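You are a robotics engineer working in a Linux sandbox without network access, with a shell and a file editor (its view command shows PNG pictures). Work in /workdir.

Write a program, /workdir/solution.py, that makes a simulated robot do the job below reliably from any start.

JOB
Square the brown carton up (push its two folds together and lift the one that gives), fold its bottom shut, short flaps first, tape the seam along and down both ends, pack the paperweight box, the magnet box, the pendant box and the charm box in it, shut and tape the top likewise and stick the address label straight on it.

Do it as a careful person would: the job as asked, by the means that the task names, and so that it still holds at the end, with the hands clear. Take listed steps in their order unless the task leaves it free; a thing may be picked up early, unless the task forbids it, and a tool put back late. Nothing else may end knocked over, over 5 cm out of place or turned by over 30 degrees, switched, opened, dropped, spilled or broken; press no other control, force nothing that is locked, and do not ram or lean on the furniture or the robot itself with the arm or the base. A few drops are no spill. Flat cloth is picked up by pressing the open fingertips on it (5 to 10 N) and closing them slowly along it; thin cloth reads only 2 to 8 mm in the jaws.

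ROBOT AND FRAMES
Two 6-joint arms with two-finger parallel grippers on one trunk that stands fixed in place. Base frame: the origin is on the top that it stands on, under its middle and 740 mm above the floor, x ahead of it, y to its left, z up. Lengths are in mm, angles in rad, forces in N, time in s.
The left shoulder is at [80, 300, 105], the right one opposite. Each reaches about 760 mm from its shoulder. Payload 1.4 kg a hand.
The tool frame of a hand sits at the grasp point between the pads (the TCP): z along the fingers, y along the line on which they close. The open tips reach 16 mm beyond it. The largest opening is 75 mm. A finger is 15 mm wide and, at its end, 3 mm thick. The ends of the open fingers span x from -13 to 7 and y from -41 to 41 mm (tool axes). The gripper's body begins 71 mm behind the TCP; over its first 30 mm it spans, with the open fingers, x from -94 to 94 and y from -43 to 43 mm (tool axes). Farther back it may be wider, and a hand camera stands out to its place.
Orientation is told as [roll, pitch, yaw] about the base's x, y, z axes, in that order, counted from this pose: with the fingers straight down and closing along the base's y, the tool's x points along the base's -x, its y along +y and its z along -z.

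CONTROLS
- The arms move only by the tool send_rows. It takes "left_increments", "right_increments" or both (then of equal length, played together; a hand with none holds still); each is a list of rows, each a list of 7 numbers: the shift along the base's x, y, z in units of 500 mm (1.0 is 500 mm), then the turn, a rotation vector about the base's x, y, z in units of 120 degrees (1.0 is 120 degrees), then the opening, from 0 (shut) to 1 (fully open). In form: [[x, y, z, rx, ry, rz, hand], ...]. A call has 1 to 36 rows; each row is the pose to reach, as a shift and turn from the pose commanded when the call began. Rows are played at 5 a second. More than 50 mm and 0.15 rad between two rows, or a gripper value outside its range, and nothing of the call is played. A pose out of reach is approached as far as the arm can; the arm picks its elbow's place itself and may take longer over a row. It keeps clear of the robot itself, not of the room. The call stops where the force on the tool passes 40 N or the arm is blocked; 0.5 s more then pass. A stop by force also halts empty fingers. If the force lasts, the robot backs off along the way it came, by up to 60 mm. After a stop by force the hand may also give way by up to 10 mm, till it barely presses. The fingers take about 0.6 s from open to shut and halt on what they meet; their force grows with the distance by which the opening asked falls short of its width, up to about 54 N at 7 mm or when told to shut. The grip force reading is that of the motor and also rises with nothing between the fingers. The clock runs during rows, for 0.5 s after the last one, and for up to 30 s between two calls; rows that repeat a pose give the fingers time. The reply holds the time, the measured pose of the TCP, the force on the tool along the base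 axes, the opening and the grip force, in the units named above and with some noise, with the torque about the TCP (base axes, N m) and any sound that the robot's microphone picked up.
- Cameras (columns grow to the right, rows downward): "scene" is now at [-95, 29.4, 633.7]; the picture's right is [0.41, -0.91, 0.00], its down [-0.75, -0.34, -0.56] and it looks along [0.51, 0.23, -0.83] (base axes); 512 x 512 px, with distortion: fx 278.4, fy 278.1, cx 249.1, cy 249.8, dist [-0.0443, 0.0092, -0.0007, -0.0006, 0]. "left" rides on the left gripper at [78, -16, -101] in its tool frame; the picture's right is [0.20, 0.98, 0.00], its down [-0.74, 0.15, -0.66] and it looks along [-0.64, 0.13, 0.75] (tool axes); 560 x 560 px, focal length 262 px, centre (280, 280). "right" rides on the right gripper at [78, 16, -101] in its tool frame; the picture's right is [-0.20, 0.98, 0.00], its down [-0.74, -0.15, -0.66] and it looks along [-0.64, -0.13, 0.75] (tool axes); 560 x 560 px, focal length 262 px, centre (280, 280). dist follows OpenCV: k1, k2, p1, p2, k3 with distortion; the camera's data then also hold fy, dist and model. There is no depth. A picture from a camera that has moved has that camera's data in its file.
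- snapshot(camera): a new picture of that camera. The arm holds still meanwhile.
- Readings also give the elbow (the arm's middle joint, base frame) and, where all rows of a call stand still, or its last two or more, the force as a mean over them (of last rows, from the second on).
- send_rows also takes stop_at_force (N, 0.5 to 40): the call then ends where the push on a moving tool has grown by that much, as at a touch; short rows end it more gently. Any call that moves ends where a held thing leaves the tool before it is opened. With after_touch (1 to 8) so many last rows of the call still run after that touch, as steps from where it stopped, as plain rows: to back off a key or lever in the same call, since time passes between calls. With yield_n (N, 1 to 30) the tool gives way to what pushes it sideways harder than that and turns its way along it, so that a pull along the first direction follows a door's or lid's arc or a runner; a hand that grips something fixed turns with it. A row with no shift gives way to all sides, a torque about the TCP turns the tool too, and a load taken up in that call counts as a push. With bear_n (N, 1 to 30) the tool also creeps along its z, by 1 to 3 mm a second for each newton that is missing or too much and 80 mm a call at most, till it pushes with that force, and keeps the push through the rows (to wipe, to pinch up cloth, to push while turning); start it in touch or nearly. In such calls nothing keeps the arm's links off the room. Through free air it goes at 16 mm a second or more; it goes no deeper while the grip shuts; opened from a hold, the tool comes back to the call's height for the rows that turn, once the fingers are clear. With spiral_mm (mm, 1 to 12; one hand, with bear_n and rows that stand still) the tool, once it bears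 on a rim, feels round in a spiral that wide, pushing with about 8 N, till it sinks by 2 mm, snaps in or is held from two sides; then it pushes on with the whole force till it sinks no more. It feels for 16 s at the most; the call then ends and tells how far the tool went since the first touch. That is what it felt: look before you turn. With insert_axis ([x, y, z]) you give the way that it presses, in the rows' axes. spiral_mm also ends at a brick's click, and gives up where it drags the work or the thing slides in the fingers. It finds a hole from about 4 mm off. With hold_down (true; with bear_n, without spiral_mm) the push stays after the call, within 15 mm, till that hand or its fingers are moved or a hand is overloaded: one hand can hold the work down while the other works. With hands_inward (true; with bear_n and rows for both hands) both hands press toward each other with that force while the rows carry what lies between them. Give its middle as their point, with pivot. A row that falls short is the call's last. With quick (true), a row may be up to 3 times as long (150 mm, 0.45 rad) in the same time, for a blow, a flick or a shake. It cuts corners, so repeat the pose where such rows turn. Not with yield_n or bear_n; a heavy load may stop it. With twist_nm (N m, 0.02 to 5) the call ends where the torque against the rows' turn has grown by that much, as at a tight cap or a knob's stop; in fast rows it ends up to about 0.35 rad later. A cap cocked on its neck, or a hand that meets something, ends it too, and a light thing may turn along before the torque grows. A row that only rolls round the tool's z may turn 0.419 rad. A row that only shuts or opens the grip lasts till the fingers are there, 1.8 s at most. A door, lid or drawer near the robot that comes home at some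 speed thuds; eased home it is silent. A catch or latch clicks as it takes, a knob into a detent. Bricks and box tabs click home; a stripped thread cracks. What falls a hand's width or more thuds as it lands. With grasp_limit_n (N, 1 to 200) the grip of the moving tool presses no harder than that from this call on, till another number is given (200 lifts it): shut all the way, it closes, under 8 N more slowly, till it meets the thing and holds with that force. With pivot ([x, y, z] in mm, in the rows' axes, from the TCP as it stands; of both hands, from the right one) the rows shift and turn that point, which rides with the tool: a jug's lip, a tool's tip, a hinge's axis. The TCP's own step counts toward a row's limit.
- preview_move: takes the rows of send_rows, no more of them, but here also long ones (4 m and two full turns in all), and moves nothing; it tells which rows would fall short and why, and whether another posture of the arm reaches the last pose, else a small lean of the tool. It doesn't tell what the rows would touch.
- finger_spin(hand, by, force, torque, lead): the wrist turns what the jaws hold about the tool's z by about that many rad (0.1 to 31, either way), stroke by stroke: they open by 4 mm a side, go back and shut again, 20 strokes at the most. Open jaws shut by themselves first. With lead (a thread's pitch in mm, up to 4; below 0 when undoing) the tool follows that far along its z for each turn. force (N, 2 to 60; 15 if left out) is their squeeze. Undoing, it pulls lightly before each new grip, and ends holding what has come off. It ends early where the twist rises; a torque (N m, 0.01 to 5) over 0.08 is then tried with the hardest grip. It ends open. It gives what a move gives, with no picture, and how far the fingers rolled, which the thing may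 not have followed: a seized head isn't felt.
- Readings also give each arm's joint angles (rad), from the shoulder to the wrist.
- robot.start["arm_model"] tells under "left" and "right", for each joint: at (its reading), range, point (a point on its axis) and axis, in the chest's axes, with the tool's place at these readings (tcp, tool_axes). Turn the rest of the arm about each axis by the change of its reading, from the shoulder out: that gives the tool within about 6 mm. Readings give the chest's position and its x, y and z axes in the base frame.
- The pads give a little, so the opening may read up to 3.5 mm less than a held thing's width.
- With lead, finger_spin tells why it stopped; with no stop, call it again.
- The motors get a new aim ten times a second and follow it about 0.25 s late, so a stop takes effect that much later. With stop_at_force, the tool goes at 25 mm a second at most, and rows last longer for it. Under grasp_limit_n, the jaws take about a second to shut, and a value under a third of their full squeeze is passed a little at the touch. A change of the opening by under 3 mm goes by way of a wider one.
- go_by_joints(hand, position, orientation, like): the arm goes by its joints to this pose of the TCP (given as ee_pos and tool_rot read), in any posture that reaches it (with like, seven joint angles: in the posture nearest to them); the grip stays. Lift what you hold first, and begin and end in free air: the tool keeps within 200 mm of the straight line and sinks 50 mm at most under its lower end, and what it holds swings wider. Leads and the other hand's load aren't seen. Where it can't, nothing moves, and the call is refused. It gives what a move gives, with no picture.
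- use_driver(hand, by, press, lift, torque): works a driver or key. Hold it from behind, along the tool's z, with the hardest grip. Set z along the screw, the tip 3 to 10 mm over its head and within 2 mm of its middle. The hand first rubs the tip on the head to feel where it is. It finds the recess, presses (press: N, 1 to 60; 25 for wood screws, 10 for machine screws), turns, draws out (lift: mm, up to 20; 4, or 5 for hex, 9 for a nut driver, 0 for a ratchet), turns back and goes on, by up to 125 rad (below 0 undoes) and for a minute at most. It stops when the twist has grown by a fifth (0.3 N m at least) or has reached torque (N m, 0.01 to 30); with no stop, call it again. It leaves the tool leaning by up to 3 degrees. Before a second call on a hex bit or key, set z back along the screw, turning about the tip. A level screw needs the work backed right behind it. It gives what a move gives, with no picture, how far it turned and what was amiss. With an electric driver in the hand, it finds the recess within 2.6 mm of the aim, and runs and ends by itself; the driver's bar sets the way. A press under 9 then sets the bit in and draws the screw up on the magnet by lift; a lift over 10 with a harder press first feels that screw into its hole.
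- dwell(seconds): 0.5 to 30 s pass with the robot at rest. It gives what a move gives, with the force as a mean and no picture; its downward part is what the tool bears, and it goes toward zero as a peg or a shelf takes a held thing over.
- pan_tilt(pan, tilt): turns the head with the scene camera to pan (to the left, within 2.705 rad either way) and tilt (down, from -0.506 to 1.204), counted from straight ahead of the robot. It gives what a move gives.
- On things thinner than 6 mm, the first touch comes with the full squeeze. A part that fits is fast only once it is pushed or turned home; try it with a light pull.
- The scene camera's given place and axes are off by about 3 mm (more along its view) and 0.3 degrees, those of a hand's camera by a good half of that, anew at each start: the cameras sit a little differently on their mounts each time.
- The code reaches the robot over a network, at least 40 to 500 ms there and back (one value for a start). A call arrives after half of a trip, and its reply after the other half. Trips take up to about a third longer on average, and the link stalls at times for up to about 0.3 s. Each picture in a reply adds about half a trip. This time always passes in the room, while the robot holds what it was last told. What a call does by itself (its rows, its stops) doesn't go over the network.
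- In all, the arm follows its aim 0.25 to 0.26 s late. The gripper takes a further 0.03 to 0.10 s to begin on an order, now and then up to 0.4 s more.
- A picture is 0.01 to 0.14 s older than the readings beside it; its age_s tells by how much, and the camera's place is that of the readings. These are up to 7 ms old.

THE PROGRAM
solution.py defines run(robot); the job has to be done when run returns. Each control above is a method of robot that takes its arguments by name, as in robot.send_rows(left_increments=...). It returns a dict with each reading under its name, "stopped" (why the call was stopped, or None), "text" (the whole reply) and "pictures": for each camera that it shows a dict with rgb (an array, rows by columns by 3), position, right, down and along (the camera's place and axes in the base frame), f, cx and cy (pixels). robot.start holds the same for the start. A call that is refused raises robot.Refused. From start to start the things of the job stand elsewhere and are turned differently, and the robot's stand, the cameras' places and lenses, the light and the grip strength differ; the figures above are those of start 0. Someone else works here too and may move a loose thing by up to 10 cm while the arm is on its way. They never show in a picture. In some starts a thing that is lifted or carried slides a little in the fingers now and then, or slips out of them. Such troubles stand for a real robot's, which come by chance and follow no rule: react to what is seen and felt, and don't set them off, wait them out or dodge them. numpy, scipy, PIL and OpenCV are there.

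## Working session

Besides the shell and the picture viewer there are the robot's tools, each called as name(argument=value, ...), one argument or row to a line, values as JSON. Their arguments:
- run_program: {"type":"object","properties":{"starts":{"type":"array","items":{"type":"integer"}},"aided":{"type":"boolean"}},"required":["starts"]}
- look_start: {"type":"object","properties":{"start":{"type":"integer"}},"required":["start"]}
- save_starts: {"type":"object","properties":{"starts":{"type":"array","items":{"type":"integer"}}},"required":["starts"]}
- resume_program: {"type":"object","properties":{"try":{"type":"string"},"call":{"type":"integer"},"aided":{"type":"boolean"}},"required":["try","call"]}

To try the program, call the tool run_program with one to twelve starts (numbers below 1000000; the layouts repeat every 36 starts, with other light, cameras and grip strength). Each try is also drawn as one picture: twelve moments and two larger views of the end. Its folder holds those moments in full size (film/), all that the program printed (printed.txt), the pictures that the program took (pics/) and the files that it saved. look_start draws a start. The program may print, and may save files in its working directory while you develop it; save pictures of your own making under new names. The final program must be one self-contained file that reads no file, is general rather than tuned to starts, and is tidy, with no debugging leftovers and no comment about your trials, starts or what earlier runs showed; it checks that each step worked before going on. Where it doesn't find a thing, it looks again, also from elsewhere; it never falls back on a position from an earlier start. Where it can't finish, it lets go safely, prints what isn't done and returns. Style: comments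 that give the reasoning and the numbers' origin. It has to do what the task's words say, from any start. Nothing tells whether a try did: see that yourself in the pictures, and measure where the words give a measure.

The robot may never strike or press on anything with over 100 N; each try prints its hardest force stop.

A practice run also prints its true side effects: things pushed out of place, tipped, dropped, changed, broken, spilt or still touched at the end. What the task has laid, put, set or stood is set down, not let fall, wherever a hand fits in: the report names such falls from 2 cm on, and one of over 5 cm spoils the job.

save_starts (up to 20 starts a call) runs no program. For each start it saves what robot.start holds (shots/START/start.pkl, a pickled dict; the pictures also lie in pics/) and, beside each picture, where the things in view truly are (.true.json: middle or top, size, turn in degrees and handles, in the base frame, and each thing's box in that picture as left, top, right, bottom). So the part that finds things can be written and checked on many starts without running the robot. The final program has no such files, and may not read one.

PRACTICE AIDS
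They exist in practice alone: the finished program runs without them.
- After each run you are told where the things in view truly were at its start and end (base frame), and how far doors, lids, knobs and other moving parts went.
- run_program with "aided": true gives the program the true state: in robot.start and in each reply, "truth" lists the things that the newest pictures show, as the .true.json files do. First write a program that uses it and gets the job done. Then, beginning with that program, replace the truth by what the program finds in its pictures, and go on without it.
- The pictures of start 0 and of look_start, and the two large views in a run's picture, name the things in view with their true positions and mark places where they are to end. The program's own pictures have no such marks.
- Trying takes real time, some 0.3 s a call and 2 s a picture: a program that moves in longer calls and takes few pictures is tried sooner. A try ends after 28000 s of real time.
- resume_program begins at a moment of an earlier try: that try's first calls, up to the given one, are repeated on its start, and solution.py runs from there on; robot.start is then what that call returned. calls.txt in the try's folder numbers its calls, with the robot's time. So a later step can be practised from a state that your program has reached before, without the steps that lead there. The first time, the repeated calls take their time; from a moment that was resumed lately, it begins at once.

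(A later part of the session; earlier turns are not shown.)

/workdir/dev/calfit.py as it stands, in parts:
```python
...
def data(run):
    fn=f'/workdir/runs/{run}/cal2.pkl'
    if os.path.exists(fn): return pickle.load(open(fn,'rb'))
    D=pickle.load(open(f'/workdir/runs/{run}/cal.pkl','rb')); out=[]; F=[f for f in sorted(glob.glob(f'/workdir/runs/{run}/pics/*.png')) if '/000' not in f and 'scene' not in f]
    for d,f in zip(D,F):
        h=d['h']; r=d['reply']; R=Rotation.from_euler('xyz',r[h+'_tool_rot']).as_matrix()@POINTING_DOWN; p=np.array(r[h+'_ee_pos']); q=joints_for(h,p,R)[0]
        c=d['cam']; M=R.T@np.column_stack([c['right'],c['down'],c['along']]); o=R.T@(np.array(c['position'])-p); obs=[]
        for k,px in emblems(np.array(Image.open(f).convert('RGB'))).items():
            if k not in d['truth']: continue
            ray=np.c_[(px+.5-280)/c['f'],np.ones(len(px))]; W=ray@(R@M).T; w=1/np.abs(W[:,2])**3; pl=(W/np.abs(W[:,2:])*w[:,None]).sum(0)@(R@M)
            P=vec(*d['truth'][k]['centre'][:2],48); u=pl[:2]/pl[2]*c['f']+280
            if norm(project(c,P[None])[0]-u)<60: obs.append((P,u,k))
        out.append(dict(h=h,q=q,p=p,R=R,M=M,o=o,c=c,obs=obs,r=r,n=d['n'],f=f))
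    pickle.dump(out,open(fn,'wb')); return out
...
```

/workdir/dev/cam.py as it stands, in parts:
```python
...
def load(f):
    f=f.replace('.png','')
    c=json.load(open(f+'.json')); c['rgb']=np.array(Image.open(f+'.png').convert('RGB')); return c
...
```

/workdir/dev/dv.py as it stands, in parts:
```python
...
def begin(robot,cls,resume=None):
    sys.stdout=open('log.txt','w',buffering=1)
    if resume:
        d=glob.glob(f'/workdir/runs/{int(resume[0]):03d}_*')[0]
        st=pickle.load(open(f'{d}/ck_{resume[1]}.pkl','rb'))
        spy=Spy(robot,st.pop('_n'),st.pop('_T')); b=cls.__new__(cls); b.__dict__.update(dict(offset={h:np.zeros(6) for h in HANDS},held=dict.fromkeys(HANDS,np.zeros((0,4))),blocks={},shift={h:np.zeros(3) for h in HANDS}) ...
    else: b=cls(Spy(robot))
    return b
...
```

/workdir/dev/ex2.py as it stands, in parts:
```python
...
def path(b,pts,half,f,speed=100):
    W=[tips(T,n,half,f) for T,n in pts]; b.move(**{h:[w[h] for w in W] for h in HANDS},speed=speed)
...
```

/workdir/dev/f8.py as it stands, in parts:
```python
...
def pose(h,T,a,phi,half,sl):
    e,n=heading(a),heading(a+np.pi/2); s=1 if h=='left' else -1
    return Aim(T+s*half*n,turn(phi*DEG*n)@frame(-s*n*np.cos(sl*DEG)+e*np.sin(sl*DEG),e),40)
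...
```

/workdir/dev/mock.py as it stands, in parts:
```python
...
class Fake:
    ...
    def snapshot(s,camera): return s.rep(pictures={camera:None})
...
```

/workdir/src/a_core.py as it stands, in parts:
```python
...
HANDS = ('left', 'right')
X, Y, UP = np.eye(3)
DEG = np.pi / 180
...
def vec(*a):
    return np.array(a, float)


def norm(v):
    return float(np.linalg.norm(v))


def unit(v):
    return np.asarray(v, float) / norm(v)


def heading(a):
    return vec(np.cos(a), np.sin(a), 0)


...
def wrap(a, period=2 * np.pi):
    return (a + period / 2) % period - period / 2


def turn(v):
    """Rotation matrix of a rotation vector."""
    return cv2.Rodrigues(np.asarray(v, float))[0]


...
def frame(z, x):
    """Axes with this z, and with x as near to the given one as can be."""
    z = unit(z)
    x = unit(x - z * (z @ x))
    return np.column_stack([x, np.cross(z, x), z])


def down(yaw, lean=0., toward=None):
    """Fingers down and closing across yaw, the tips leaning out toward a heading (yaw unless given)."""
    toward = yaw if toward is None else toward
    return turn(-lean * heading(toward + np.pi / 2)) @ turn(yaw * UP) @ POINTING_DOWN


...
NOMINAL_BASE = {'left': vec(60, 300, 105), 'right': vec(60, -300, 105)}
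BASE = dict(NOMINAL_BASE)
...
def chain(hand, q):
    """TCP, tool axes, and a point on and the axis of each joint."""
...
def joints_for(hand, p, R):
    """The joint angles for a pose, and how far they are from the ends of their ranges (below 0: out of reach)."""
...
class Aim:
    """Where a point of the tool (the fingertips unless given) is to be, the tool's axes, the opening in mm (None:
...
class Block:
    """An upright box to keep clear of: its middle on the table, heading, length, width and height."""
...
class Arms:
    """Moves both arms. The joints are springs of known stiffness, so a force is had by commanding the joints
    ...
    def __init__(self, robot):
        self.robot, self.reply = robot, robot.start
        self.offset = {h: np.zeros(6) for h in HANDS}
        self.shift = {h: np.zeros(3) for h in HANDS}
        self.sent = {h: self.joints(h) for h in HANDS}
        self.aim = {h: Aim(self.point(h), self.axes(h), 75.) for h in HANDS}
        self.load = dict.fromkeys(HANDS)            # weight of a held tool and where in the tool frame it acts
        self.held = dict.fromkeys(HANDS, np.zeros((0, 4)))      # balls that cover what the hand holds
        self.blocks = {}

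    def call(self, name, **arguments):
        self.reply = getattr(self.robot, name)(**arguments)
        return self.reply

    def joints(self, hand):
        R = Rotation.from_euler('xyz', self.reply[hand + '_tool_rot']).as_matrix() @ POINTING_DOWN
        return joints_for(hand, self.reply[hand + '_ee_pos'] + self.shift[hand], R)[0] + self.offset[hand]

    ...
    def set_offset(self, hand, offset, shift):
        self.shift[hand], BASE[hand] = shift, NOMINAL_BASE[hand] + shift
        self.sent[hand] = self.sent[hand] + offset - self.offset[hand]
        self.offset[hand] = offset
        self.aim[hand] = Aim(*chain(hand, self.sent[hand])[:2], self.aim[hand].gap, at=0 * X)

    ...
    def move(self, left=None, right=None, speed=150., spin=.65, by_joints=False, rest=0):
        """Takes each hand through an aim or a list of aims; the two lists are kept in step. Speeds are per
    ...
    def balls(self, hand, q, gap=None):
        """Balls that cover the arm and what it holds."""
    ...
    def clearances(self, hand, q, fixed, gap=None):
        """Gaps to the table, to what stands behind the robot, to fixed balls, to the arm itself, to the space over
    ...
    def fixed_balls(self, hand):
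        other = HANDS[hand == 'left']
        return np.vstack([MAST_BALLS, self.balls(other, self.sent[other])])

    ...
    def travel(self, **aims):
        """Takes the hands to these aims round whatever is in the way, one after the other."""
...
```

View /workdir/pics/m.png

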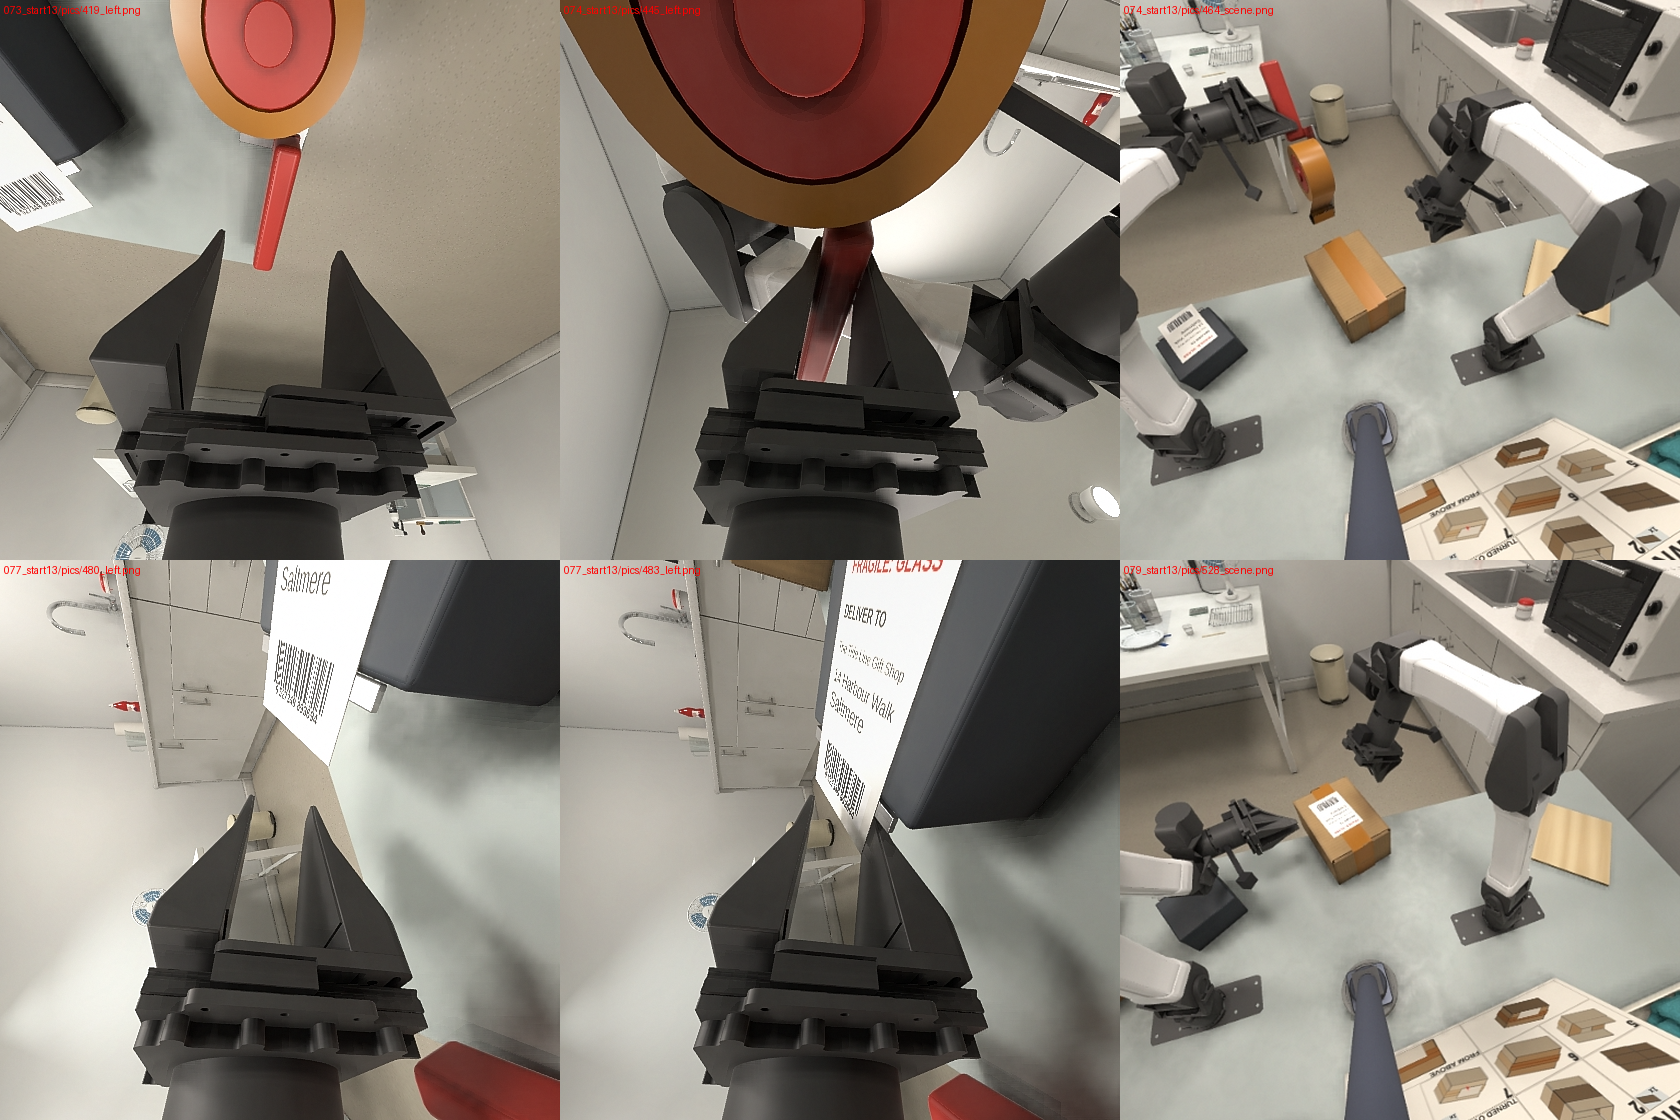

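```bash
cd /workdir && cat shots/0/pics/000_left.json; echo; cat shots/0/pics/000_scene.json; echo; cat > src/b_sight.py <<'E'


# ---------------------------------------------------------------- pictures

# A pixel's tint is log(red / green), log(blue / green), each less that of the table top in the same camera, which
# takes out the light and the camera's cast. A colour is a direction of tint in degrees, a tolerance, and the least
# and greatest strength; the least is about half that of the pure colour, so an outline falls where the edge is.
COLOURS = {'card': (-52, 20, .22, 9), 'wood': (-57, 25, .135, .31), 'floor': (-45, 40, .06, .16),
           'red': (-3, 17, .35, 9), 'roll': (-50, 24, .2, 9), 'paperweight box': (175, 35, .27, 9),
           'magnet box': (-32, 12, .42, 9), 'pendant box': (-97, 22, .33, 9), 'charm box': (105, 35, .24, 9)}
GOODS = tuple(name for name in COLOURS if name.endswith('box'))
CIRCLE = np.array([heading(a) for a in np.arange(20) * np.pi / 10])


class Picture:
    """A picture with its camera's place; balls cover the robot as it stood."""

    def __init__(self, camera, data, balls):
        self.camera, self.balls = camera, balls
        self.log = np.log(cv2.GaussianBlur(data['rgb'].astype(np.float32), (0, 0), .6) + 4)
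        self.given = np.array(data['position']), frame(data['along'], np.array(data['right']))
        self.position, self.axes = self.given
        self.focal, self.centre = vec(data['f'], data.get('fy', data['f'])), vec(data['cx'], data['cy'])
        self.distortion = np.array(data.get('dist', np.zeros(5)))
        self.table = np.zeros(3, np.float32)        # the table top's log colour

    def pixels(self, points):
        d = (points - self.position) @ self.axes
        u = np.clip(d[..., :2] / np.maximum(d[..., 2:], 1e-3), -4, 4)
        k1, k2, p1, p2, k3 = self.distortion
        x, y, r = u[..., :1], u[..., 1:], np.minimum((u * u).sum(-1, keepdims=True), 4)
        u = u * (1 + r * (k1 + r * (k2 + r * k3)) + 2 * (p1 * y + p2 * x)) + r * vec(p2, p1)
        return self.centre + self.focal * u

    def onto(self, pixels, z):
        """Where the rays of these pixels come down to the height z (far off if they don't)."""
        u = cv2.undistortPoints(((pixels - self.centre) / self.focal).reshape(-1, 1, 2), np.eye(3), self.distortion)
        rays = np.c_[u[:, 0], np.ones(len(u))] @ self.axes.T
        return self.position + rays * (self.position[2] - z) / np.maximum(-rays[:, 2:], 1e-3)

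    def sample(self, image, points):
        """The image's values at a grid of points; 0 where they are out of view."""
        u = (self.pixels(points) - .5).astype(np.float32)
        return cv2.remap(image.astype(np.float32), u[..., 0], u[..., 1], cv2.INTER_LINEAR)

    def mask(self, colour):
        """How far each pixel, from 0 to 1, is of a colour."""
        log = self.log - self.table
        red, blue, light = log[..., 0] - log[..., 1], log[..., 2] - log[..., 1], log[..., 1]
        strength = np.hypot(red, blue)
        if colour == 'table':
            return ((strength < .06) & (abs(light) < .4)).astype(np.float32)
        if colour == 'dark':
            return ((strength < .25) & (light < -.5)).astype(np.float32)
        if colour == 'white':       # paper is lighter than the table by 0.25 and bluer by 0.04; its print is closed over
            white = (strength < .15) & (light + 2 * blue > .17)
            return cv2.morphologyEx(white.astype(np.float32), cv2.MORPH_CLOSE, np.ones((3, 3)))
        hue, tolerance, least, most = COLOURS[colour]
        right = (abs(wrap(np.arctan2(blue, red) - hue * DEG)) < tolerance * DEG) & (strength < most)
        mask = right * np.clip((strength / least - .75) * 2, 0, 1)
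        return np.maximum(mask, holes(mask)) if colour in GOODS else mask       # the emblem is part of its box

    def cover(self, parts):
        """The pixels that these convex parts cover."""
        image = np.zeros(self.log.shape[:2], np.uint8)
        for part in parts:
            if ((part - self.position) @ self.axes[:, 2]).min() > 5:
                cv2.fillConvexPoly(image, cv2.convexHull(self.pixels(part).astype(np.int32)), 1)
        return image

    def robot(self):
        """The pixels that the robot may hide; what rides with the camera needs no margin."""
        away = np.linalg.norm(self.balls[:, :3] - self.position, axis=1)
        return self.cover(b[:3] + (b[3] + 8 * (d > 180)) * CIRCLE @ frame(b[:3] - self.position, vec(.3, .5, .8)).T
                          for b, d in zip(self.balls, away) if d > b[3] + 20)


def holes(mask):
    return ndimage.binary_fill_holes(mask > .5) & (mask <= .5)


def grid(x0, x1, y0, y1, z, cell):
    """Points on a level plane, x by rows and y by columns."""
    x, y = np.meshgrid(np.arange(x0, x1, cell), np.arange(y0, y1, cell), indexing='ij')
    return np.dstack([x, y, 0 * x + z])


def slab(middle, yaw, length, width, z0, z1):
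    """The corners of an upright box."""
    corners = np.array([(x * length / 2, y * width / 2, z) for x in (-1, 1) for y in (-1, 1) for z in (z0, z1)])
    return vec(*middle[:2], 0) + corners @ turn(yaw * UP).T


class View:
    """The surroundings of a shape in one picture, in cells of about cell mm, for comparing outlines."""

    def __init__(self, picture, mask, hidden, parts, cell):
        self.picture, points = picture, np.vstack(parts)
        per_mm = picture.focal[0] / norm(points.mean(0) - picture.position)
        u, margin = picture.pixels(points), (12 + 5 * cell) * per_mm
        self.corner = np.clip(u.min(0) - margin, 0, mask.shape[0] - 8).astype(int)
        end = np.clip(u.max(0) + margin, self.corner + 8, mask.shape[0]).astype(int)
        self.size = np.maximum((end - self.corner) / max(cell * per_mm, 1), 4).astype(int)
        self.scale = self.size / (end - self.corner)
        window = np.s_[self.corner[1]:end[1], self.corner[0]:end[0]]
        self.mask, self.known = (cv2.resize(a[window].astype(np.float32), tuple(self.size), interpolation=cv2.INTER_AREA)
                                 for a in (mask, np.maximum(1 - hidden, mask)))

    def draw(self, parts):
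        image = np.zeros(4 * self.size[::-1], np.uint8)         # four times as fine, for parts of a cell
        for part in parts:
            u = (self.picture.pixels(part) - self.corner) * self.scale * 4 - .5
            cv2.fillConvexPoly(image, cv2.convexHull((u * 16).astype(np.int32)), 255, shift=4)
        return cv2.resize(image, tuple(self.size), interpolation=cv2.INTER_AREA) / np.float32(255)

    def misfit(self, parts):
        return cv2.GaussianBlur(self.draw(parts) * self.known - self.mask, (0, 0), 1.1).ravel()

    def overlap(self, parts):
        """Cells that both the shape and the colour cover, and those that either does near the shape."""
        drawn = self.draw(parts)
        near = cv2.dilate(drawn, np.ones((9, 9))) > 0
        return vec(np.minimum(drawn * self.known, self.mask).sum(), np.maximum(drawn * self.known, self.mask)[near].sum())


def fit(pictures, colour, shape, guess, steps, others=(), cells=(12, 5, 2)):
    """The numbers for which shape(numbers), a list of convex parts, best covers a colour, and the share of overlap.
    Each of steps moves the outline by about 1 mm. The robot and the other parts given may hide some of it."""
    x, steps = np.array(guess, float), np.array(steps, float)
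    layers = [(p, p.mask(colour) * (1 - p.cover(others)), p.robot() | p.cover(others)) for p in pictures]
    for cell in cells:
        for _ in range(10):
            views = [View(*layer, shape(x), cell) for layer in layers]

            def misfit(at):
                parts = shape(at)
                return np.concatenate([v.misfit(parts) for v in views])

            now = misfit(x)
            slopes = np.column_stack([misfit(x + d / 2) - misfit(x - d / 2) for d in np.diag(steps * cell)])
            change = np.clip(np.linalg.solve(slopes.T @ slopes + .15 * np.eye(len(x)), -slopes.T @ now), -2.5, 2.5)
            x += change * steps * cell
            if abs(change).max() < .12:
                break
    both, either = sum(v.overlap(shape(x)) for v in views)
    return x, both / (either + 10)


def search(pictures, z, layers, within):
    """The place and heading at which patterns, drawn round the origin, best match their colours at the height z.
    Layers holds for each colour its convex parts and those that cover them."""
    cell, half = 5, 48
    points, maps = grid(*within, z, cell), []
    for colour, _, _ in layers:
        masks = [(p, p.mask(colour)) for p in pictures]
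        votes = sum(p.sample(2 * m - np.maximum(1 - p.robot(), m), points) for p, m in masks)
        maps.append(np.pad(np.clip(votes, -1, 1), half))
    best = -np.inf, None
    for yaw in np.arange(60) * np.pi / 30:
        score = 0
        for votes, (_, parts, covers) in zip(maps, layers):
            pattern = np.zeros((2 * half + 1,) * 2, np.float32)
            for part, value in [(p, 1) for p in parts] + [(p, 0) for p in covers]:
                u = (part @ turn(yaw * UP).T)[:, 1::-1] / cell + half
                cv2.fillConvexPoly(pattern, cv2.convexHull(u.round().astype(np.int32)), value)
            rim = cv2.dilate(pattern, np.ones((7, 7))) - pattern        # there the colour must end
            score = score + cv2.matchTemplate(votes, pattern - rim / 2, cv2.TM_CCORR) / pattern.sum()
        if score.max() > best[0]:
            best = score.max(), vec(*points[np.unravel_index(score.argmax(), score.shape)][:2], yaw)
    return best[1]


# ---------------------------------------------------------------- the cameras, and the arms' true place

LANDMARK_HEIGHT = {**dict.fromkeys(GOODS, 48), 'hub': 54}


def landmarks(picture):
    """The pixels of the goods' emblems and of the tape roll's hub. Each is a hole in another colour, and so is
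    wholly in view if it is found at all. Its middle is taken on its own level, not in the slanted picture."""
    found = {}
    for name, z in LANDMARK_HEIGHT.items():
        hue, tolerance, least, _ = COLOURS['roll' if name == 'hub' else name]
        log = picture.log - picture.table
        red, blue = log[..., 0] - log[..., 1], log[..., 2] - log[..., 1]
        outer = (abs(wrap(np.arctan2(blue, red) - hue * DEG)) < tolerance * DEG) & (np.hypot(red, blue) > least)
        inner = picture.mask('red') > .5 if name == 'hub' else (np.hypot(red, blue) < .2) & (log[..., 1] > 0)
        labels, _ = ndimage.label(holes(outer))
        for k, window in enumerate(ndimage.find_objects(labels), 1):
            hole = labels[window] == k
            if hole.sum() < 12 or inner[window][hole].mean() < .4:
                continue
            points = picture.onto(np.argwhere(hole)[:, ::-1] + vec(window[1].start, window[0].start) + .5, z)
            depth = (points - picture.position) @ picture.axes[:, 2]
            area = depth ** 3 / picture.focal.prod() / (picture.position[2] - z)        # of each pixel, on that level
            middle = area @ points / area.sum()
            usual = 4400 if name == 'hub' else 650      # mm2: a disc 75 mm across; a star or a round figure
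            if abs(np.log(area.sum() / usual)) < (.4 if name == 'hub' else 1.1) and middle[0] > 20 and depth.max() < 1200:
                found[name] = picture.pixels(middle)
    return found


class Eyes:
    """Takes pictures, and finds how far the cameras and the joints are from where they are read."""

    def __init__(self, arms):
        self.arms, self.pan = arms, None
        self.error = {c: np.zeros(6) for c in ('scene', *HANDS)}        # shift and turn of each camera on its mount
        self.tables = {c: [] for c in self.error}
        self.mount = {}
        for h in HANDS:
            p, R = chain(h, arms.joints(h))[:2]
            position, axes = Picture(h, arms.reply['pictures'][h], None).given
            self.mount[h] = (position - p) @ R, R.T @ axes

    def turn_head(self, pan):
        if pan != self.pan:
            self.arms.call('pan_tilt', pan=float(pan), tilt=.95)        # that tilt looks at the middle of the table
            self.pan = pan

    def look(self, camera):
        data = self.arms.robot.snapshot(camera=camera)['pictures'][camera]
        picture = Picture(camera, data, np.vstack([self.arms.balls(h, self.arms.joints(h)) for h in HANDS]))
        if camera in HANDS:
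            picture.joints = self.arms.joints(camera) - self.arms.offset[camera]
        self.place(picture)
        points = grid(-40, 380, -340, 340, 0, 6)        # the arms stand on the table, so it spans this much
        seen = picture.sample(picture.log, points)[picture.sample(1 - picture.robot(), points) > .99]
        grey = seen[(np.hypot(*(seen[:, ::2] - seen[:, 1:2]).T) < .18) & (seen[:, 1] > 4.4)]
        if len(grey) > 250:
            self.tables[camera].append(np.median(grey, 0))
        picture.table = np.median(self.tables[camera] or self.tables['scene'], 0)
        return picture

    def place(self, picture, error=None, offset=None, shift=0.):
        """Sets a picture's camera where it truly was."""
        error = self.error[picture.camera] if error is None else error
        position, axes = picture.given
        if picture.camera in HANDS:
            offset = self.arms.offset[picture.camera] if offset is None else offset
            p, R = chain(picture.camera, picture.joints + offset)[:2]
            position, axes = p + shift + R @ self.mount[picture.camera][0], R @ self.mount[picture.camera][1]
        picture.position, picture.axes = position + axes @ error[:3], axes @ turn(error[3:])

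    def look_round(self):
        pictures = []
        for pan in (-.75, .75, 0):
            self.turn_head(pan)
            pictures.append(self.look('scene'))
        return pictures

    def viewpoints(self, hand, target, count, chance):
        """Poses, as unlike as chance makes them, in which a hand's camera sees a target beyond the fingertips."""
        arms, found = self.arms, []
        sight = frame(vec(-.35, 0, .94), X)             # in the tool frame: the upper half of the picture
        nearest = max(170, norm(target - BASE[hand]) - 480)
        fixed = arms.fixed_balls(hand)
        for _ in range(4000):
            toward = unit(chance.normal(size=3) - 1.2 * UP)
            aim = Aim(target - toward * chance.uniform(nearest, nearest + 170),
                      frame(toward, chance.normal(size=3)) @ sight.T, 75., at=self.mount[hand][0])
            q, margin = joints_for(hand, aim.p - aim.R @ aim.at, aim.R)
            if toward[2] < -.4 and margin > .12 and aim.p[2] < 480 and arms.clearances(hand, q, fixed, 75).min() > 30:
                found.append((q, aim))
                if len(found) == count:
                    break
        return found

    def tour(self, hand, targets):
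        """Pictures of the targets from many postures of an arm, the nearer target twice as often."""
        arms, chance, pictures = self.arms, np.random.default_rng(1), []
        near, far = sorted(targets, key=lambda t: norm(t - BASE[hand] * vec(1, .4, 1)))
        poses = self.viewpoints(hand, near, 9, chance) + self.viewpoints(hand, far, 5, chance)
        while poses:
            poses.sort(key=lambda pose: norm((pose[0] - arms.sent[hand]) * vec(3, 2, 2, 1, 1, 1)))
            try:
                arms.travel(**{hand: poses.pop(0)[1]})
            except Trouble:
                continue
            pictures.append(self.look(hand))
        return pictures

    def adjust(self, pictures, home):
        """Fits the landmarks' places, the cameras' errors, the joints' offsets and a shift of each arm's foot to
        the pictures; returns the median miss in pixels. Each unknown is counted in its usual size: 3 mm and 0.3
        degrees for the head's camera, half that for a hand's, 0.7 degrees for the big joints and 2 for the wrist's.
        At the home posture the readings are true to 3 mm along the table, which ties the shift to the offsets."""
        seen = [(p, landmarks(p)) for p in pictures]
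        rough = {n: np.median([p.onto(f[n], z)[0] for p, f in seen if n in f], 0)
                 for n, z in LANDMARK_HEIGHT.items() if any(n in f for _, f in seen)}
        seen = [(p, {n: u for n, u in f.items() if norm(p.onto(u, rough[n][2])[0] - rough[n]) < 130}) for p, f in seen]
        camera_size, joint_size = vec(3, 3, 3, .3 * DEG, .3 * DEG, .3 * DEG), vec(.7, .7, .7, 2, 2, 2) * DEG

        def unpack(x):
            errors = {'scene': (x[:6] * camera_size,)}
            for h, y in zip(HANDS, (x[6:21], x[21:36])):
                moved = chain(h, home[h] + y[6:12] * joint_size)[0] - chain(h, home[h])[0]
                errors[h] = y[:6] * camera_size * .6, y[6:12] * joint_size, (3 * y[12:] - moved) * vec(1, 1, 0) + y[14] * UP
            return errors, {n: p + d * vec(100, 100, 1) for (n, p), d in zip(rough.items(), x[36:].reshape(-1, 3))}

        def misses(x):
            errors, places = unpack(x)
            for p, _ in seen:
                self.place(p, *errors[p.camera])
            return np.concatenate([p.pixels(places[n]) - u for p, f in seen for n, u in f.items()])

        x = np.zeros(36 + 3 * len(rough))
        for trusted in (30, 6, 2):      # pixels; a greater miss, as of a thing moved meanwhile, counts ever less
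            x = optimize.least_squares(lambda x: np.r_[trusted * np.arctan(misses(x) / trusted) / 1.2, x], x,
                                       max_nfev=12, ftol=1e-3).x
        miss, errors = np.median(abs(misses(x))), unpack(x)[0]
        self.error = {c: e[0] for c, e in errors.items()}
        for h in HANDS:
            self.arms.set_offset(h, *errors[h][1:])
        return miss
E
python3 - <<'E'
import re
s=open('/workdir/src/a_core.py').read()
s=s.replace("""        self.robot, self.reply = robot, robot.start
""","""        self.robot, self.reply = robot, robot.start
        BASE.update(NOMINAL_BASE)
""")
s=s.replace("self.balls(other, self.sent[other])])","self.balls(other, self.joints(other))])")
open('/workdir/src/a_core.py','w').write(s)
E
grep -n "chest\|snapshot" runs/079*/calls.txt | head -3; head -5 runs/079*/calls.txt
```

```text
{"position": [321.9, 280.3, 213.9], "right": [-0.2058, 0.9785, -0.0058], "down": [0.7461, 0.1607, 0.6461], "along": [0.6332, 0.1286, -0.7632], "f": 262.1, "cx": 280.0, "cy": 280.0, "age_s": 0.034}
{"position": [-95.0, 29.4, 633.7], "right": [0.4121, -0.9111, 0.0], "down": [-0.753, -0.3406, -0.5631], "along": [0.513, 0.232, -0.8264], "f": 278.4, "cx": 249.1, "cy": 249.8, "fy": 278.1, "dist": [-0.0443, 0.0092, -0.0007, -0.0006, 0], "model": "radial", "age_s": 0.039}
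10:10 23.5 s snapshot
20:20 43.8 s snapshot
21:21 44.1 s snapshot
1 1.2 s pan_tilt
2 4.3 s send_rows
3 6.1 s send_rows
4 8.0 s send_rows
5 15.0 s send_rows
```

```bash
cd /workdir && python3 - <<'E'
s=open('/workdir/src/b_sight.py').read()
s=s.replace("""            picture.joints = self.arms.joints(camera) - self.arms.offset[camera]
""","""            R = picture.axes @ self.mount[camera][1].T
            picture.joints = joints_for(camera, picture.position - R @ self.mount[camera][0] + self.arms.shift[camera], R)[0]
""")
open('/workdir/src/b_sight.py','w').write(s)
E
cat > dev/hx.py <<'E'
"""harness for the full program: records pictures with truth, checkpoints"""
from dv import *
import dv
from PIL import Image
def record():
    look=Eyes.look
    def f(self,camera):
        p=look(self,camera); r=self.arms.robot
        d={k:v for k,v in p.__dict__.items() if k!='log'}; d.update(truth=dict(r.fresh),all=dict(r.T),n=r.n,tag=[x.name for x in traceback.extract_stack()[:-1] if '/src/' in x.filename],tool={h:chain(h,self.arms.joints(h))[:2] for h in HANDS})
        pickle.dump(d,open('looks.pkl','ab')); return p
    Eyes.look=f
def rundirs(run): return sorted(glob.glob(f'/workdir/runs/{int(run):03d}_*'),key=lambda d:int(d.split('start')[-1]))
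def looks(d,sel=None):
    out=[]; F=[f for f in sorted(glob.glob(d+'/pics/*.png'),key=lambda f:int(os.path.basename(f).split('_')[0])) if not os.path.basename(f).startswith('000')]
    with open(d+'/looks.pkl','rb') as fh:
        for i,f in enumerate(F):
            try: m=pickle.load(fh)
            except EOFError: break
            assert m['camera'] in f,(f,m['camera'])
            if sel and not sel(m): continue
            p=Picture.__new__(Picture); p.__dict__.update(m); p.file=f; p.i=i; p.rgb=np.array(Image.open(f).convert('RGB'))
            p.log=np.log(cv2.GaussianBlur(p.rgb.astype(np.float32),(0,0),.6)+4); out.append(p)
    return out
def outline(p,parts,col=(0,255,0),im=None,z=1):
    im=cv2.resize(p.rgb,None,fx=z,fy=z,interpolation=cv2.INTER_CUBIC) if im is None else im
    for part in parts: cv2.polylines(im,[cv2.convexHull(((p.pixels(part)*z-.5)*16).astype(np.int32))],True,col,1,cv2.LINE_AA,4)
    return im
def sheet(ims,cols=4,size=400,out='/workdir/pics/m.png',names=None):
    ims=[cv2.resize(a,(size,int(size*a.shape[0]/a.shape[1])),interpolation=cv2.INTER_AREA if a.shape[1]>size else cv2.INTER_CUBIC) for a in ims]; h=max(a.shape[0] for a in ims); cols=min(cols,len(ims))
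    S=np.zeros((h*((len(ims)+cols-1)//cols),size*cols,3),np.uint8)
    for i,a in enumerate(ims):
        if names: cv2.putText(a,str(names[i]),(3,14),0,.5,(255,0,255),1)
        S[i//cols*h:i//cols*h+a.shape[0],i%cols*size:i%cols*size+size]=a
    Image.fromarray(S).save(out)
E
cat > solution.py <<'E'
import sys; sys.path.insert(0,'/workdir/dev')
from hx import *
@guard
def run(robot):
    record(); b=begin(robot,Arms); e=Eyes(b); home={h:b.joints(h) for h in HANDS}
    P=e.look_round(); t=time.process_time()
    def spot(colours,z):
        pts=np.vstack([p.onto(np.argwhere(ndimage.binary_erosion(sum(p.mask(c) for c in colours)>.9))[:,::-1]+.5,z) for p in P])
        return np.median(pts[(pts[:,0]>60)&(pts[:,0]<480)&(abs(pts[:,1])<850)],0)
    targets=[spot(('paperweight box','pendant box','charm box'),40),spot(('red',),45)]; print(targets)
    b.blocks['all']=Block((300,0),0,440,1700,80)
    PARK={h:Aim([330,s*420,230],down(s*.4,.6)) for h,s in zip(HANDS,(1,-1))}
    b.move(**{h:b.aim[h].but(50*UP) for h in HANDS}); b.travel(right=PARK['right'])
    for h in HANDS:
        T=e.tour(h,targets); P+=T; b.travel(**{h:PARK[h]}); print(h,len(T),time.process_time()-t,b.reply['time'])
    P+=e.look_round()
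    pickle.dump((home,e.mount),open('home.pkl','wb'))
    print('miss',e.adjust(P,home),time.process_time()-t,b.reply['time'])
    for h in HANDS: print(h,b.offset[h]/DEG,b.shift[h],e.error[h][:3],e.error[h][3:]/DEG)
    print(e.error['scene'][:3],e.error['scene'][3:]/DEG)
E
cat > dev/t1.py <<'E'
from hx import *
class R: start=pickle.load(open('/workdir/shots/13/start.pkl','rb'))
b=Arms(R); e=Eyes(b); print(e.mount); b.blocks['all']=Block((300,0),0,440,1700,80)
for h in HANDS:
  for T in ((250,-70,40),(140,520,45),(186,-572,40),(190,-20,45)):
    t=time.time(); V=e.viewpoints(h,vec(*T),9,np.random.default_rng(1)); print(h,T,len(V),round(time.time()-t,2),np.std([q for q,_ in V],0)/DEG if V else '')
E
cd dev && python3 t1.py; df -h /workdir | tail -1
```

```text
{'left': (array([  77.9,  -16.8, -100.5]), array([[ 0.2, -0.7, -0.6],
       [ 1. ,  0.2,  0.1],
       [-0. , -0.7,  0.8]])), 'right': (array([  78.1,   16. , -101.5]), array([[-0.2, -0.7, -0.6],
       [ 1. , -0.2, -0.1],
       [-0. , -0.7,  0.8]]))}
left (250, -70, 40) 9 0.04 [23.1 12.5 15.9  9.7 28.9 71.3]
left (140, 520, 45) 9 0.1 [20.6  8.5  6.2  3.  13.7 68.5]
left (186, -572, 40) 3 0.5 [ 6.7  7.9 23.8 22.4 16.3 92.5]
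left (190, -20, 45) 9 0.06 [15.7  8.7  9.3  7.5 17.7 78. ]
right (250, -70, 40) 9 0.05 [19.3 13.5 12.  10.1 19.  39.3]
right (140, 520, 45) 2 0.45 [ 4.   3.8 16.8 19.9  6.8 19.5]
right (186, -572, 40) 9 0.04 [31.3  8.2 11.8  5.6 24.8 74.4]
right (190, -20, 45) 9 0.03 [11.1 11.3  9.9  8.8 13.9 58.5]
/dev/vda        252G  2.3G   79G   3% /
```

run_program(
  starts=[0,1,3,10,13,16,17,18,22,29,32,34],
  aided=true,
)

```text
start 0: the program ran to its end; ended at 97 s after 72 calls; force stops 0; side effects: none; picture: runs/080_start0/film.png
truly, at the start (base frame, mm): paperweight box middle [282.0, -10.0, 28.0], turned -160.0 degrees; brown carton inside top [254.0, 231.0, 74.0], turned 99.0 degrees; magnet box middle [186.0, -39.0, 28.0], turned -168.0 degrees; pendant box middle [310.0, -106.0, 28.0], turned -165.0 degrees; charm box middle [214.0, -135.0, 28.0], turned -157.0 degrees; address label middle [318.0, 682.0, 75.0], turned 81.0 degrees; brown carton front bottom flap middle [295.0, 237.0, 2.0], turned to 0.0 degrees (shut 90.0, open 0.0); brown carton left bottom flap middle [296.0, 207.0, 8.0], turned to 0.0 degrees (shut 90.0, open 0.0); brown carton back bottom flap middle [274.0, 375.0, 11.0], turned to 0.0 degrees (shut 90.0, open 0.0); brown carton left wall middle [214.0, 194.0, 8.0], turned to 2.0 degrees (shut 90.0, open 0.0); brown carton back wall middle [189.0, 362.0, 11.0], turned to 178.0 degrees (shut 90.0, open 0.0); goods board middle [248.0, -72.0, 4.0], turned -163.0 degrees; brown carton left top flap middle [133.0, 182.0, 8.0], turned to 0.0 degrees (shut 90.0, open 0.0); brown carton front top flap middle [124.0, 211.0, 2.0], turned to 0.0 degrees (shut 90.0, open 0.0); brown carton back top flap middle [103.0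, 349.0, 11.0], turned to 0.0 degrees (shut 90.0, open 0.0); red tape gun middle [175.0, 523.0, 29.0], turned 176.0 degrees
truly, at the end (base frame, mm): paperweight box middle [282.0, -10.0, 28.0], turned -160.0 degrees; brown carton inside top [254.0, 231.0, 74.0], turned 99.0 degrees; magnet box middle [186.0, -39.0, 28.0], turned -168.0 degrees; pendant box middle [310.0, -106.0, 28.0], turned -165.0 degrees; charm box middle [214.0, -135.0, 28.0], turned -157.0 degrees; address label middle [318.0, 682.0, 75.0], turned 81.0 degrees; brown carton back bottom flap middle [274.0, 375.0, 11.0], turned to 0.0 degrees (shut 90.0, open 0.0); brown carton right bottom flap middle [266.0, 404.0, 4.0], turned to -0.0 degrees (shut 90.0, open 0.0); brown carton back wall middle [189.0, 362.0, 11.0], turned to 178.0 degrees (shut 90.0, open 0.0); brown carton right wall middle [184.0, 392.0, 4.0], turned to 2.0 degrees (shut 90.0, open 0.0); red tape gun middle [175.0, 523.0, 29.0], turned 176.0 degrees; brown carton front bottom flap middle [295.0, 237.0, 2.0], turned to 0.0 degrees (shut 90.0, open 0.0); brown carton left bottom flap middle [296.0, 207.0, 8.0], turned to 0.0 degrees (shut 90.0, open 0.0); brown carton back top flap middle [103.0, 349.0, 11.0], turned to 0.0 degrees (shut 90.0, open 0.0); brown carton right top flap middle [103.0, 380.0, 4.0], turned to -0.0 degrees (shut 90.0, open 0.0); brown carton left wall middle [214.0, 194.0, 8.0], turned to 2.0 degrees (shut 90.0, open 0.0)
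truly, parts that move: brown carton front bottom flap turns from 90 (shut) to 0 (open) degrees: 0 at the start, 0 to 0 on the way, 0 at the end; brown carton left bottom flap turns from 90 (shut) to 0 (open) degrees: 0 at the start, 0 to 0 on the way, 0 at the end; brown carton back bottom flap turns from 90 (shut) to 0 (open) degrees: 0 at the start, 0 to 0 on the way, 0 at the end; brown carton left wall turns from 90 (shut) to 0 (open) degrees: 2 at the start, 2 to 2 on the way, 2 at the end; brown carton back wall turns from 90 (shut) to 0 (open) degrees: 178 at the start, 178 to 178 on the way, 178 at the end; brown carton left top flap turns from 90 (shut) to 0 (open) degrees: 0 at the start, 0 to 0 on the way, 0 at the end; brown carton front top flap turns from 90 (shut) to 0 (open) degrees: 0 at the start, 0 to 0 on the way, 0 at the end; brown carton back top flap turns from 90 (shut) to 0 (open) degrees: 0 at the start, 0 to 0 on the way, 0 at the end

start 1: the program ran to its end; ended at 93 s after 72 calls; force stops 0; side effects: none; picture: runs/080_start1/film.png
truly, at the start (base frame, mm): paperweight box middle [243.0, -108.0, 28.0], turned -104.0 degrees; brown carton inside top [307.0, 225.0, 74.0], turned 119.0 degrees; magnet box middle [214.0, -203.0, 28.0], turned -112.0 degrees; pendant box middle [339.0, -136.0, 28.0], turned -109.0 degrees; charm box middle [310.0, -232.0, 28.0], turned -101.0 degrees; address label middle [277.0, 712.0, 75.0], turned 128.0 degrees; brown carton front bottom flap middle [344.0, 245.0, 2.0], turned to 0.0 degrees (shut 90.0, open 0.0); brown carton left bottom flap middle [355.0, 217.0, 8.0], turned to 0.0 degrees (shut 90.0, open 0.0); brown carton back bottom flap middle [277.0, 368.0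, 11.0], turned to 0.0 degrees (shut 90.0, open 0.0); brown carton left wall middle [283.0, 178.0, 8.0], turned to 2.0 degrees (shut 90.0, open 0.0); goods board middle [277.0, -170.0, 4.0], turned -107.0 degrees; brown carton back wall middle [201.0, 327.0, 11.0], turned to 178.0 degrees (shut 90.0, open 0.0); brown carton left top flap middle [210.0, 138.0, 8.0], turned to 0.0 degrees (shut 90.0, open 0.0); brown carton front top flap middle [192.0, 163.0, 2.0], turned to 0.0 degrees (shut 90.0, open 0.0); red tape gun middle [254.0, 518.0, 29.0], turned -178.0 degrees; brown carton back top flap middle [125.0, 285.0, 11.0], turned to 0.0 degrees (shut 90.0, open 0.0)
truly, at the end (base frame, mm): paperweight box middle [243.0, -108.0, 28.0], turned -104.0 degrees; brown carton inside top [307.0, 225.0, 74.0], turned 119.0 degrees; magnet box middle [214.0, -203.0, 28.0], turned -112.0 degrees; pendant box middle [339.0, -136.0, 28.0], turned -109.0 degrees; charm box middle [310.0, -232.0, 28.0], turned -101.0 degrees; brown carton back bottom flap middle [277.0, 368.0, 11.0], turned to 0.0 degrees (shut 90.0, open 0.0); red tape gun middle [254.0, 518.0, 29.0], turned -178.0 degrees; brown carton back wall middle [201.0, 327.0, 11.0], turned to 178.0 degrees (shut 90.0, open 0.0); brown carton right wall middle [187.0, 353.0, 4.0], turned to 2.0 degrees (shut 90.0, open 0.0); brown carton front bottom flap middle [344.0, 245.0, 2.0], turned to 0.0 degrees (shut 90.0, open 0.0); brown carton left bottom flap middle [355.0, 217.0, 8.0], turned to 0.0 degrees (shut 90.0, open 0.0); brown carton back top flap middle [125.0, 285.0, 11.0], turned to 0.0 degrees (shut 90.0, open 0.0); brown carton left wall middle [283.0, 178.0, 8.0], turned to 2.0 degrees (shut 90.0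, open 0.0); goods board middle [277.0, -170.0, 4.0], turned -107.0 degrees; label feeder middle [256.0, 696.0, 38.0], turned 128.0 degrees; brown carton front top flap middle [192.0, 163.0, 2.0], turned to 0.0 degrees (shut 90.0, open 0.0)
truly, parts that move: brown carton front bottom flap turns from 90 (shut) to 0 (open) degrees: 0 at the start, 0 to 0 on the way, 0 at the end; brown carton left bottom flap turns from 90 (shut) to 0 (open) degrees: 0 at the start, 0 to 0 on the way, 0 at the end; brown carton back bottom flap turns from 90 (shut) to 0 (open) degrees: 0 at the start, 0 to 0 on the way, 0 at the end; brown carton left wall turns from 90 (shut) to 0 (open) degrees: 2 at the start, 2 to 2 on the way, 2 at the end; brown carton back wall turns from 90 (shut) to 0 (open) degrees: 178 at the start, 178 to 178 on the way, 178 at the end; brown carton left top flap turns from 90 (shut) to 0 (open) degrees: 0 at the start, 0 to 0 on the way, 0 at the end; brown carton front top flap turns from 90 (shut) to 0 (open) degrees: 0 at the start, 0 to 0 on the way, 0 at the end; brown carton back top flap turns from 90 (shut) to 0 (open) degrees: 0 at the start, 0 to 0 on the way, 0 at the end

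start 3: the program ran to its end; ended at 89 s after 72 calls; force stops 0; side effects: none; picture: runs/080_start3/film.png
truly, at the start (base frame, mm): paperweight box middle [311.0, -450.0, 28.0], turned -171.0 degrees; brown carton inside top [233.0, -157.0, 74.0], turned -169.0 degrees; magnet box middle [212.0, -461.0, 28.0], turned -179.0 degrees; pendant box middle [322.0, -550.0, 28.0], turned -176.0 degrees; charm box middle [223.0, -561.0, 28.0], turned -168.0 degrees; address label middle [239.0, 286.0, 75.0], turned 65.0 degrees; goods board middle [267.0, -506.0, 4.0], turned -174.0 degrees; label feeder middle [216.0, 297.0, 38.0], turned 65.0 degrees; red tape gun middle [227.0, 92.0, 29.0], turned -177.0 degrees; brown carton back top flap middle [119.0, -311.0, 11.0], turned to 0.0 degrees (shut 90.0, open 0.0); brown carton front top flap middle [257.0, -285.0, 2.0], turned to 0.0 degrees (shut 90.0, open 0.0); brown carton left top flap middle [286.0, -276.0, 8.0], turned to 0.0 degrees (shut 90.0, open 0.0); brown carton back wall middle [104.0, -226.0, 11.0], turned to 178.0 degrees (shut 90.0, open 0.0); brown carton left bottom flap middle [256.0, -114.0, 8.0], turned to 0.0 degrees (shut 90.0, open 0.0)
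truly, at the end (base frame, mm): paperweight box middle [311.0, -450.0, 28.0], turned -171.0 degrees; brown carton inside top [233.0, -157.0, 74.0], turned -169.0 degrees; magnet box middle [212.0, -461.0, 28.0], turned -179.0 degrees; pendant box middle [322.0, -550.0, 28.0], turned -176.0 degrees; charm box middle [223.0, -561.0, 28.0], turned -168.0 degrees; address label middle [239.0, 286.0, 75.0], turned 65.0 degrees; label feeder middle [216.0, 297.0, 38.0], turned 65.0 degrees; goods board middle [267.0, -506.0, 4.0], turned -174.0 degrees; brown carton left top flap middle [286.0, -276.0, 8.0], turned to 0.0 degrees (shut 90.0, open 0.0); brown carton front top flap middle [257.0, -285.0, 2.0], turned to 0.0 degrees (shut 90.0, open 0.0); brown carton back top flap middle [119.0, -311.0, 11.0], turned to 0.0 degrees (shut 90.0, open 0.0); brown carton left wall middle [271.0, -195.0, 8.0], turned to 2.0 degrees (shut 90.0, open 0.0); brown carton back wall middle [104.0, -226.0, 11.0], turned to 178.0 degrees (shut 90.0, open 0.0); brown carton left bottom flap middle [256.0, -114.0, 8.0], turned to 0.0 degrees (shut 90.0, open 0.0); red tape gun middle [227.0, 92.0, 29.0], turned -177.0 degrees; brown carton front bottom flap middle [225.0, -116.0, 2.0], turned to 0.0 degrees (shut 90.0, open 0.0)
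truly, parts that move: brown carton back top flap turns from 90 (shut) to 0 (open) degrees: 0 at the start, 0 to 0 on the way, 0 at the end; brown carton front top flap turns from 90 (shut) to 0 (open) degrees: 0 at the start, 0 to 0 on the way, 0 at the end; brown carton left top flap turns from 90 (shut) to 0 (open) degrees: 0 at the start, 0 to 0 on the way, 0 at the end; brown carton back wall turns from 90 (shut) to 0 (open) degrees: 178 at the start, 178 to 178 on the way, 178 at the end; brown carton left bottom flap turns from 90 (shut) to 0 (open) degrees: 0 at the start, 0 to 0 on the way, 0 at the end; brown carton left wall turns from 90 (shut) to 0 (open) degrees: 2 at the start, 2 to 2 on the way, 2 at the end; brown carton front bottom flap turns from 90 (shut) to 0 (open) degrees: 0 at the start, 0 to 0 on the way, 0 at the end; brown carton back bottom flap turns from 90 (shut) to 0 (open) degrees: 0 at the start, 0 to 0 on the way, 0 at the end

start 10: the program ran to its end; ended at 7 s after 6 calls; force stops 0; side effects: none; picture: runs/080_start10/film.png
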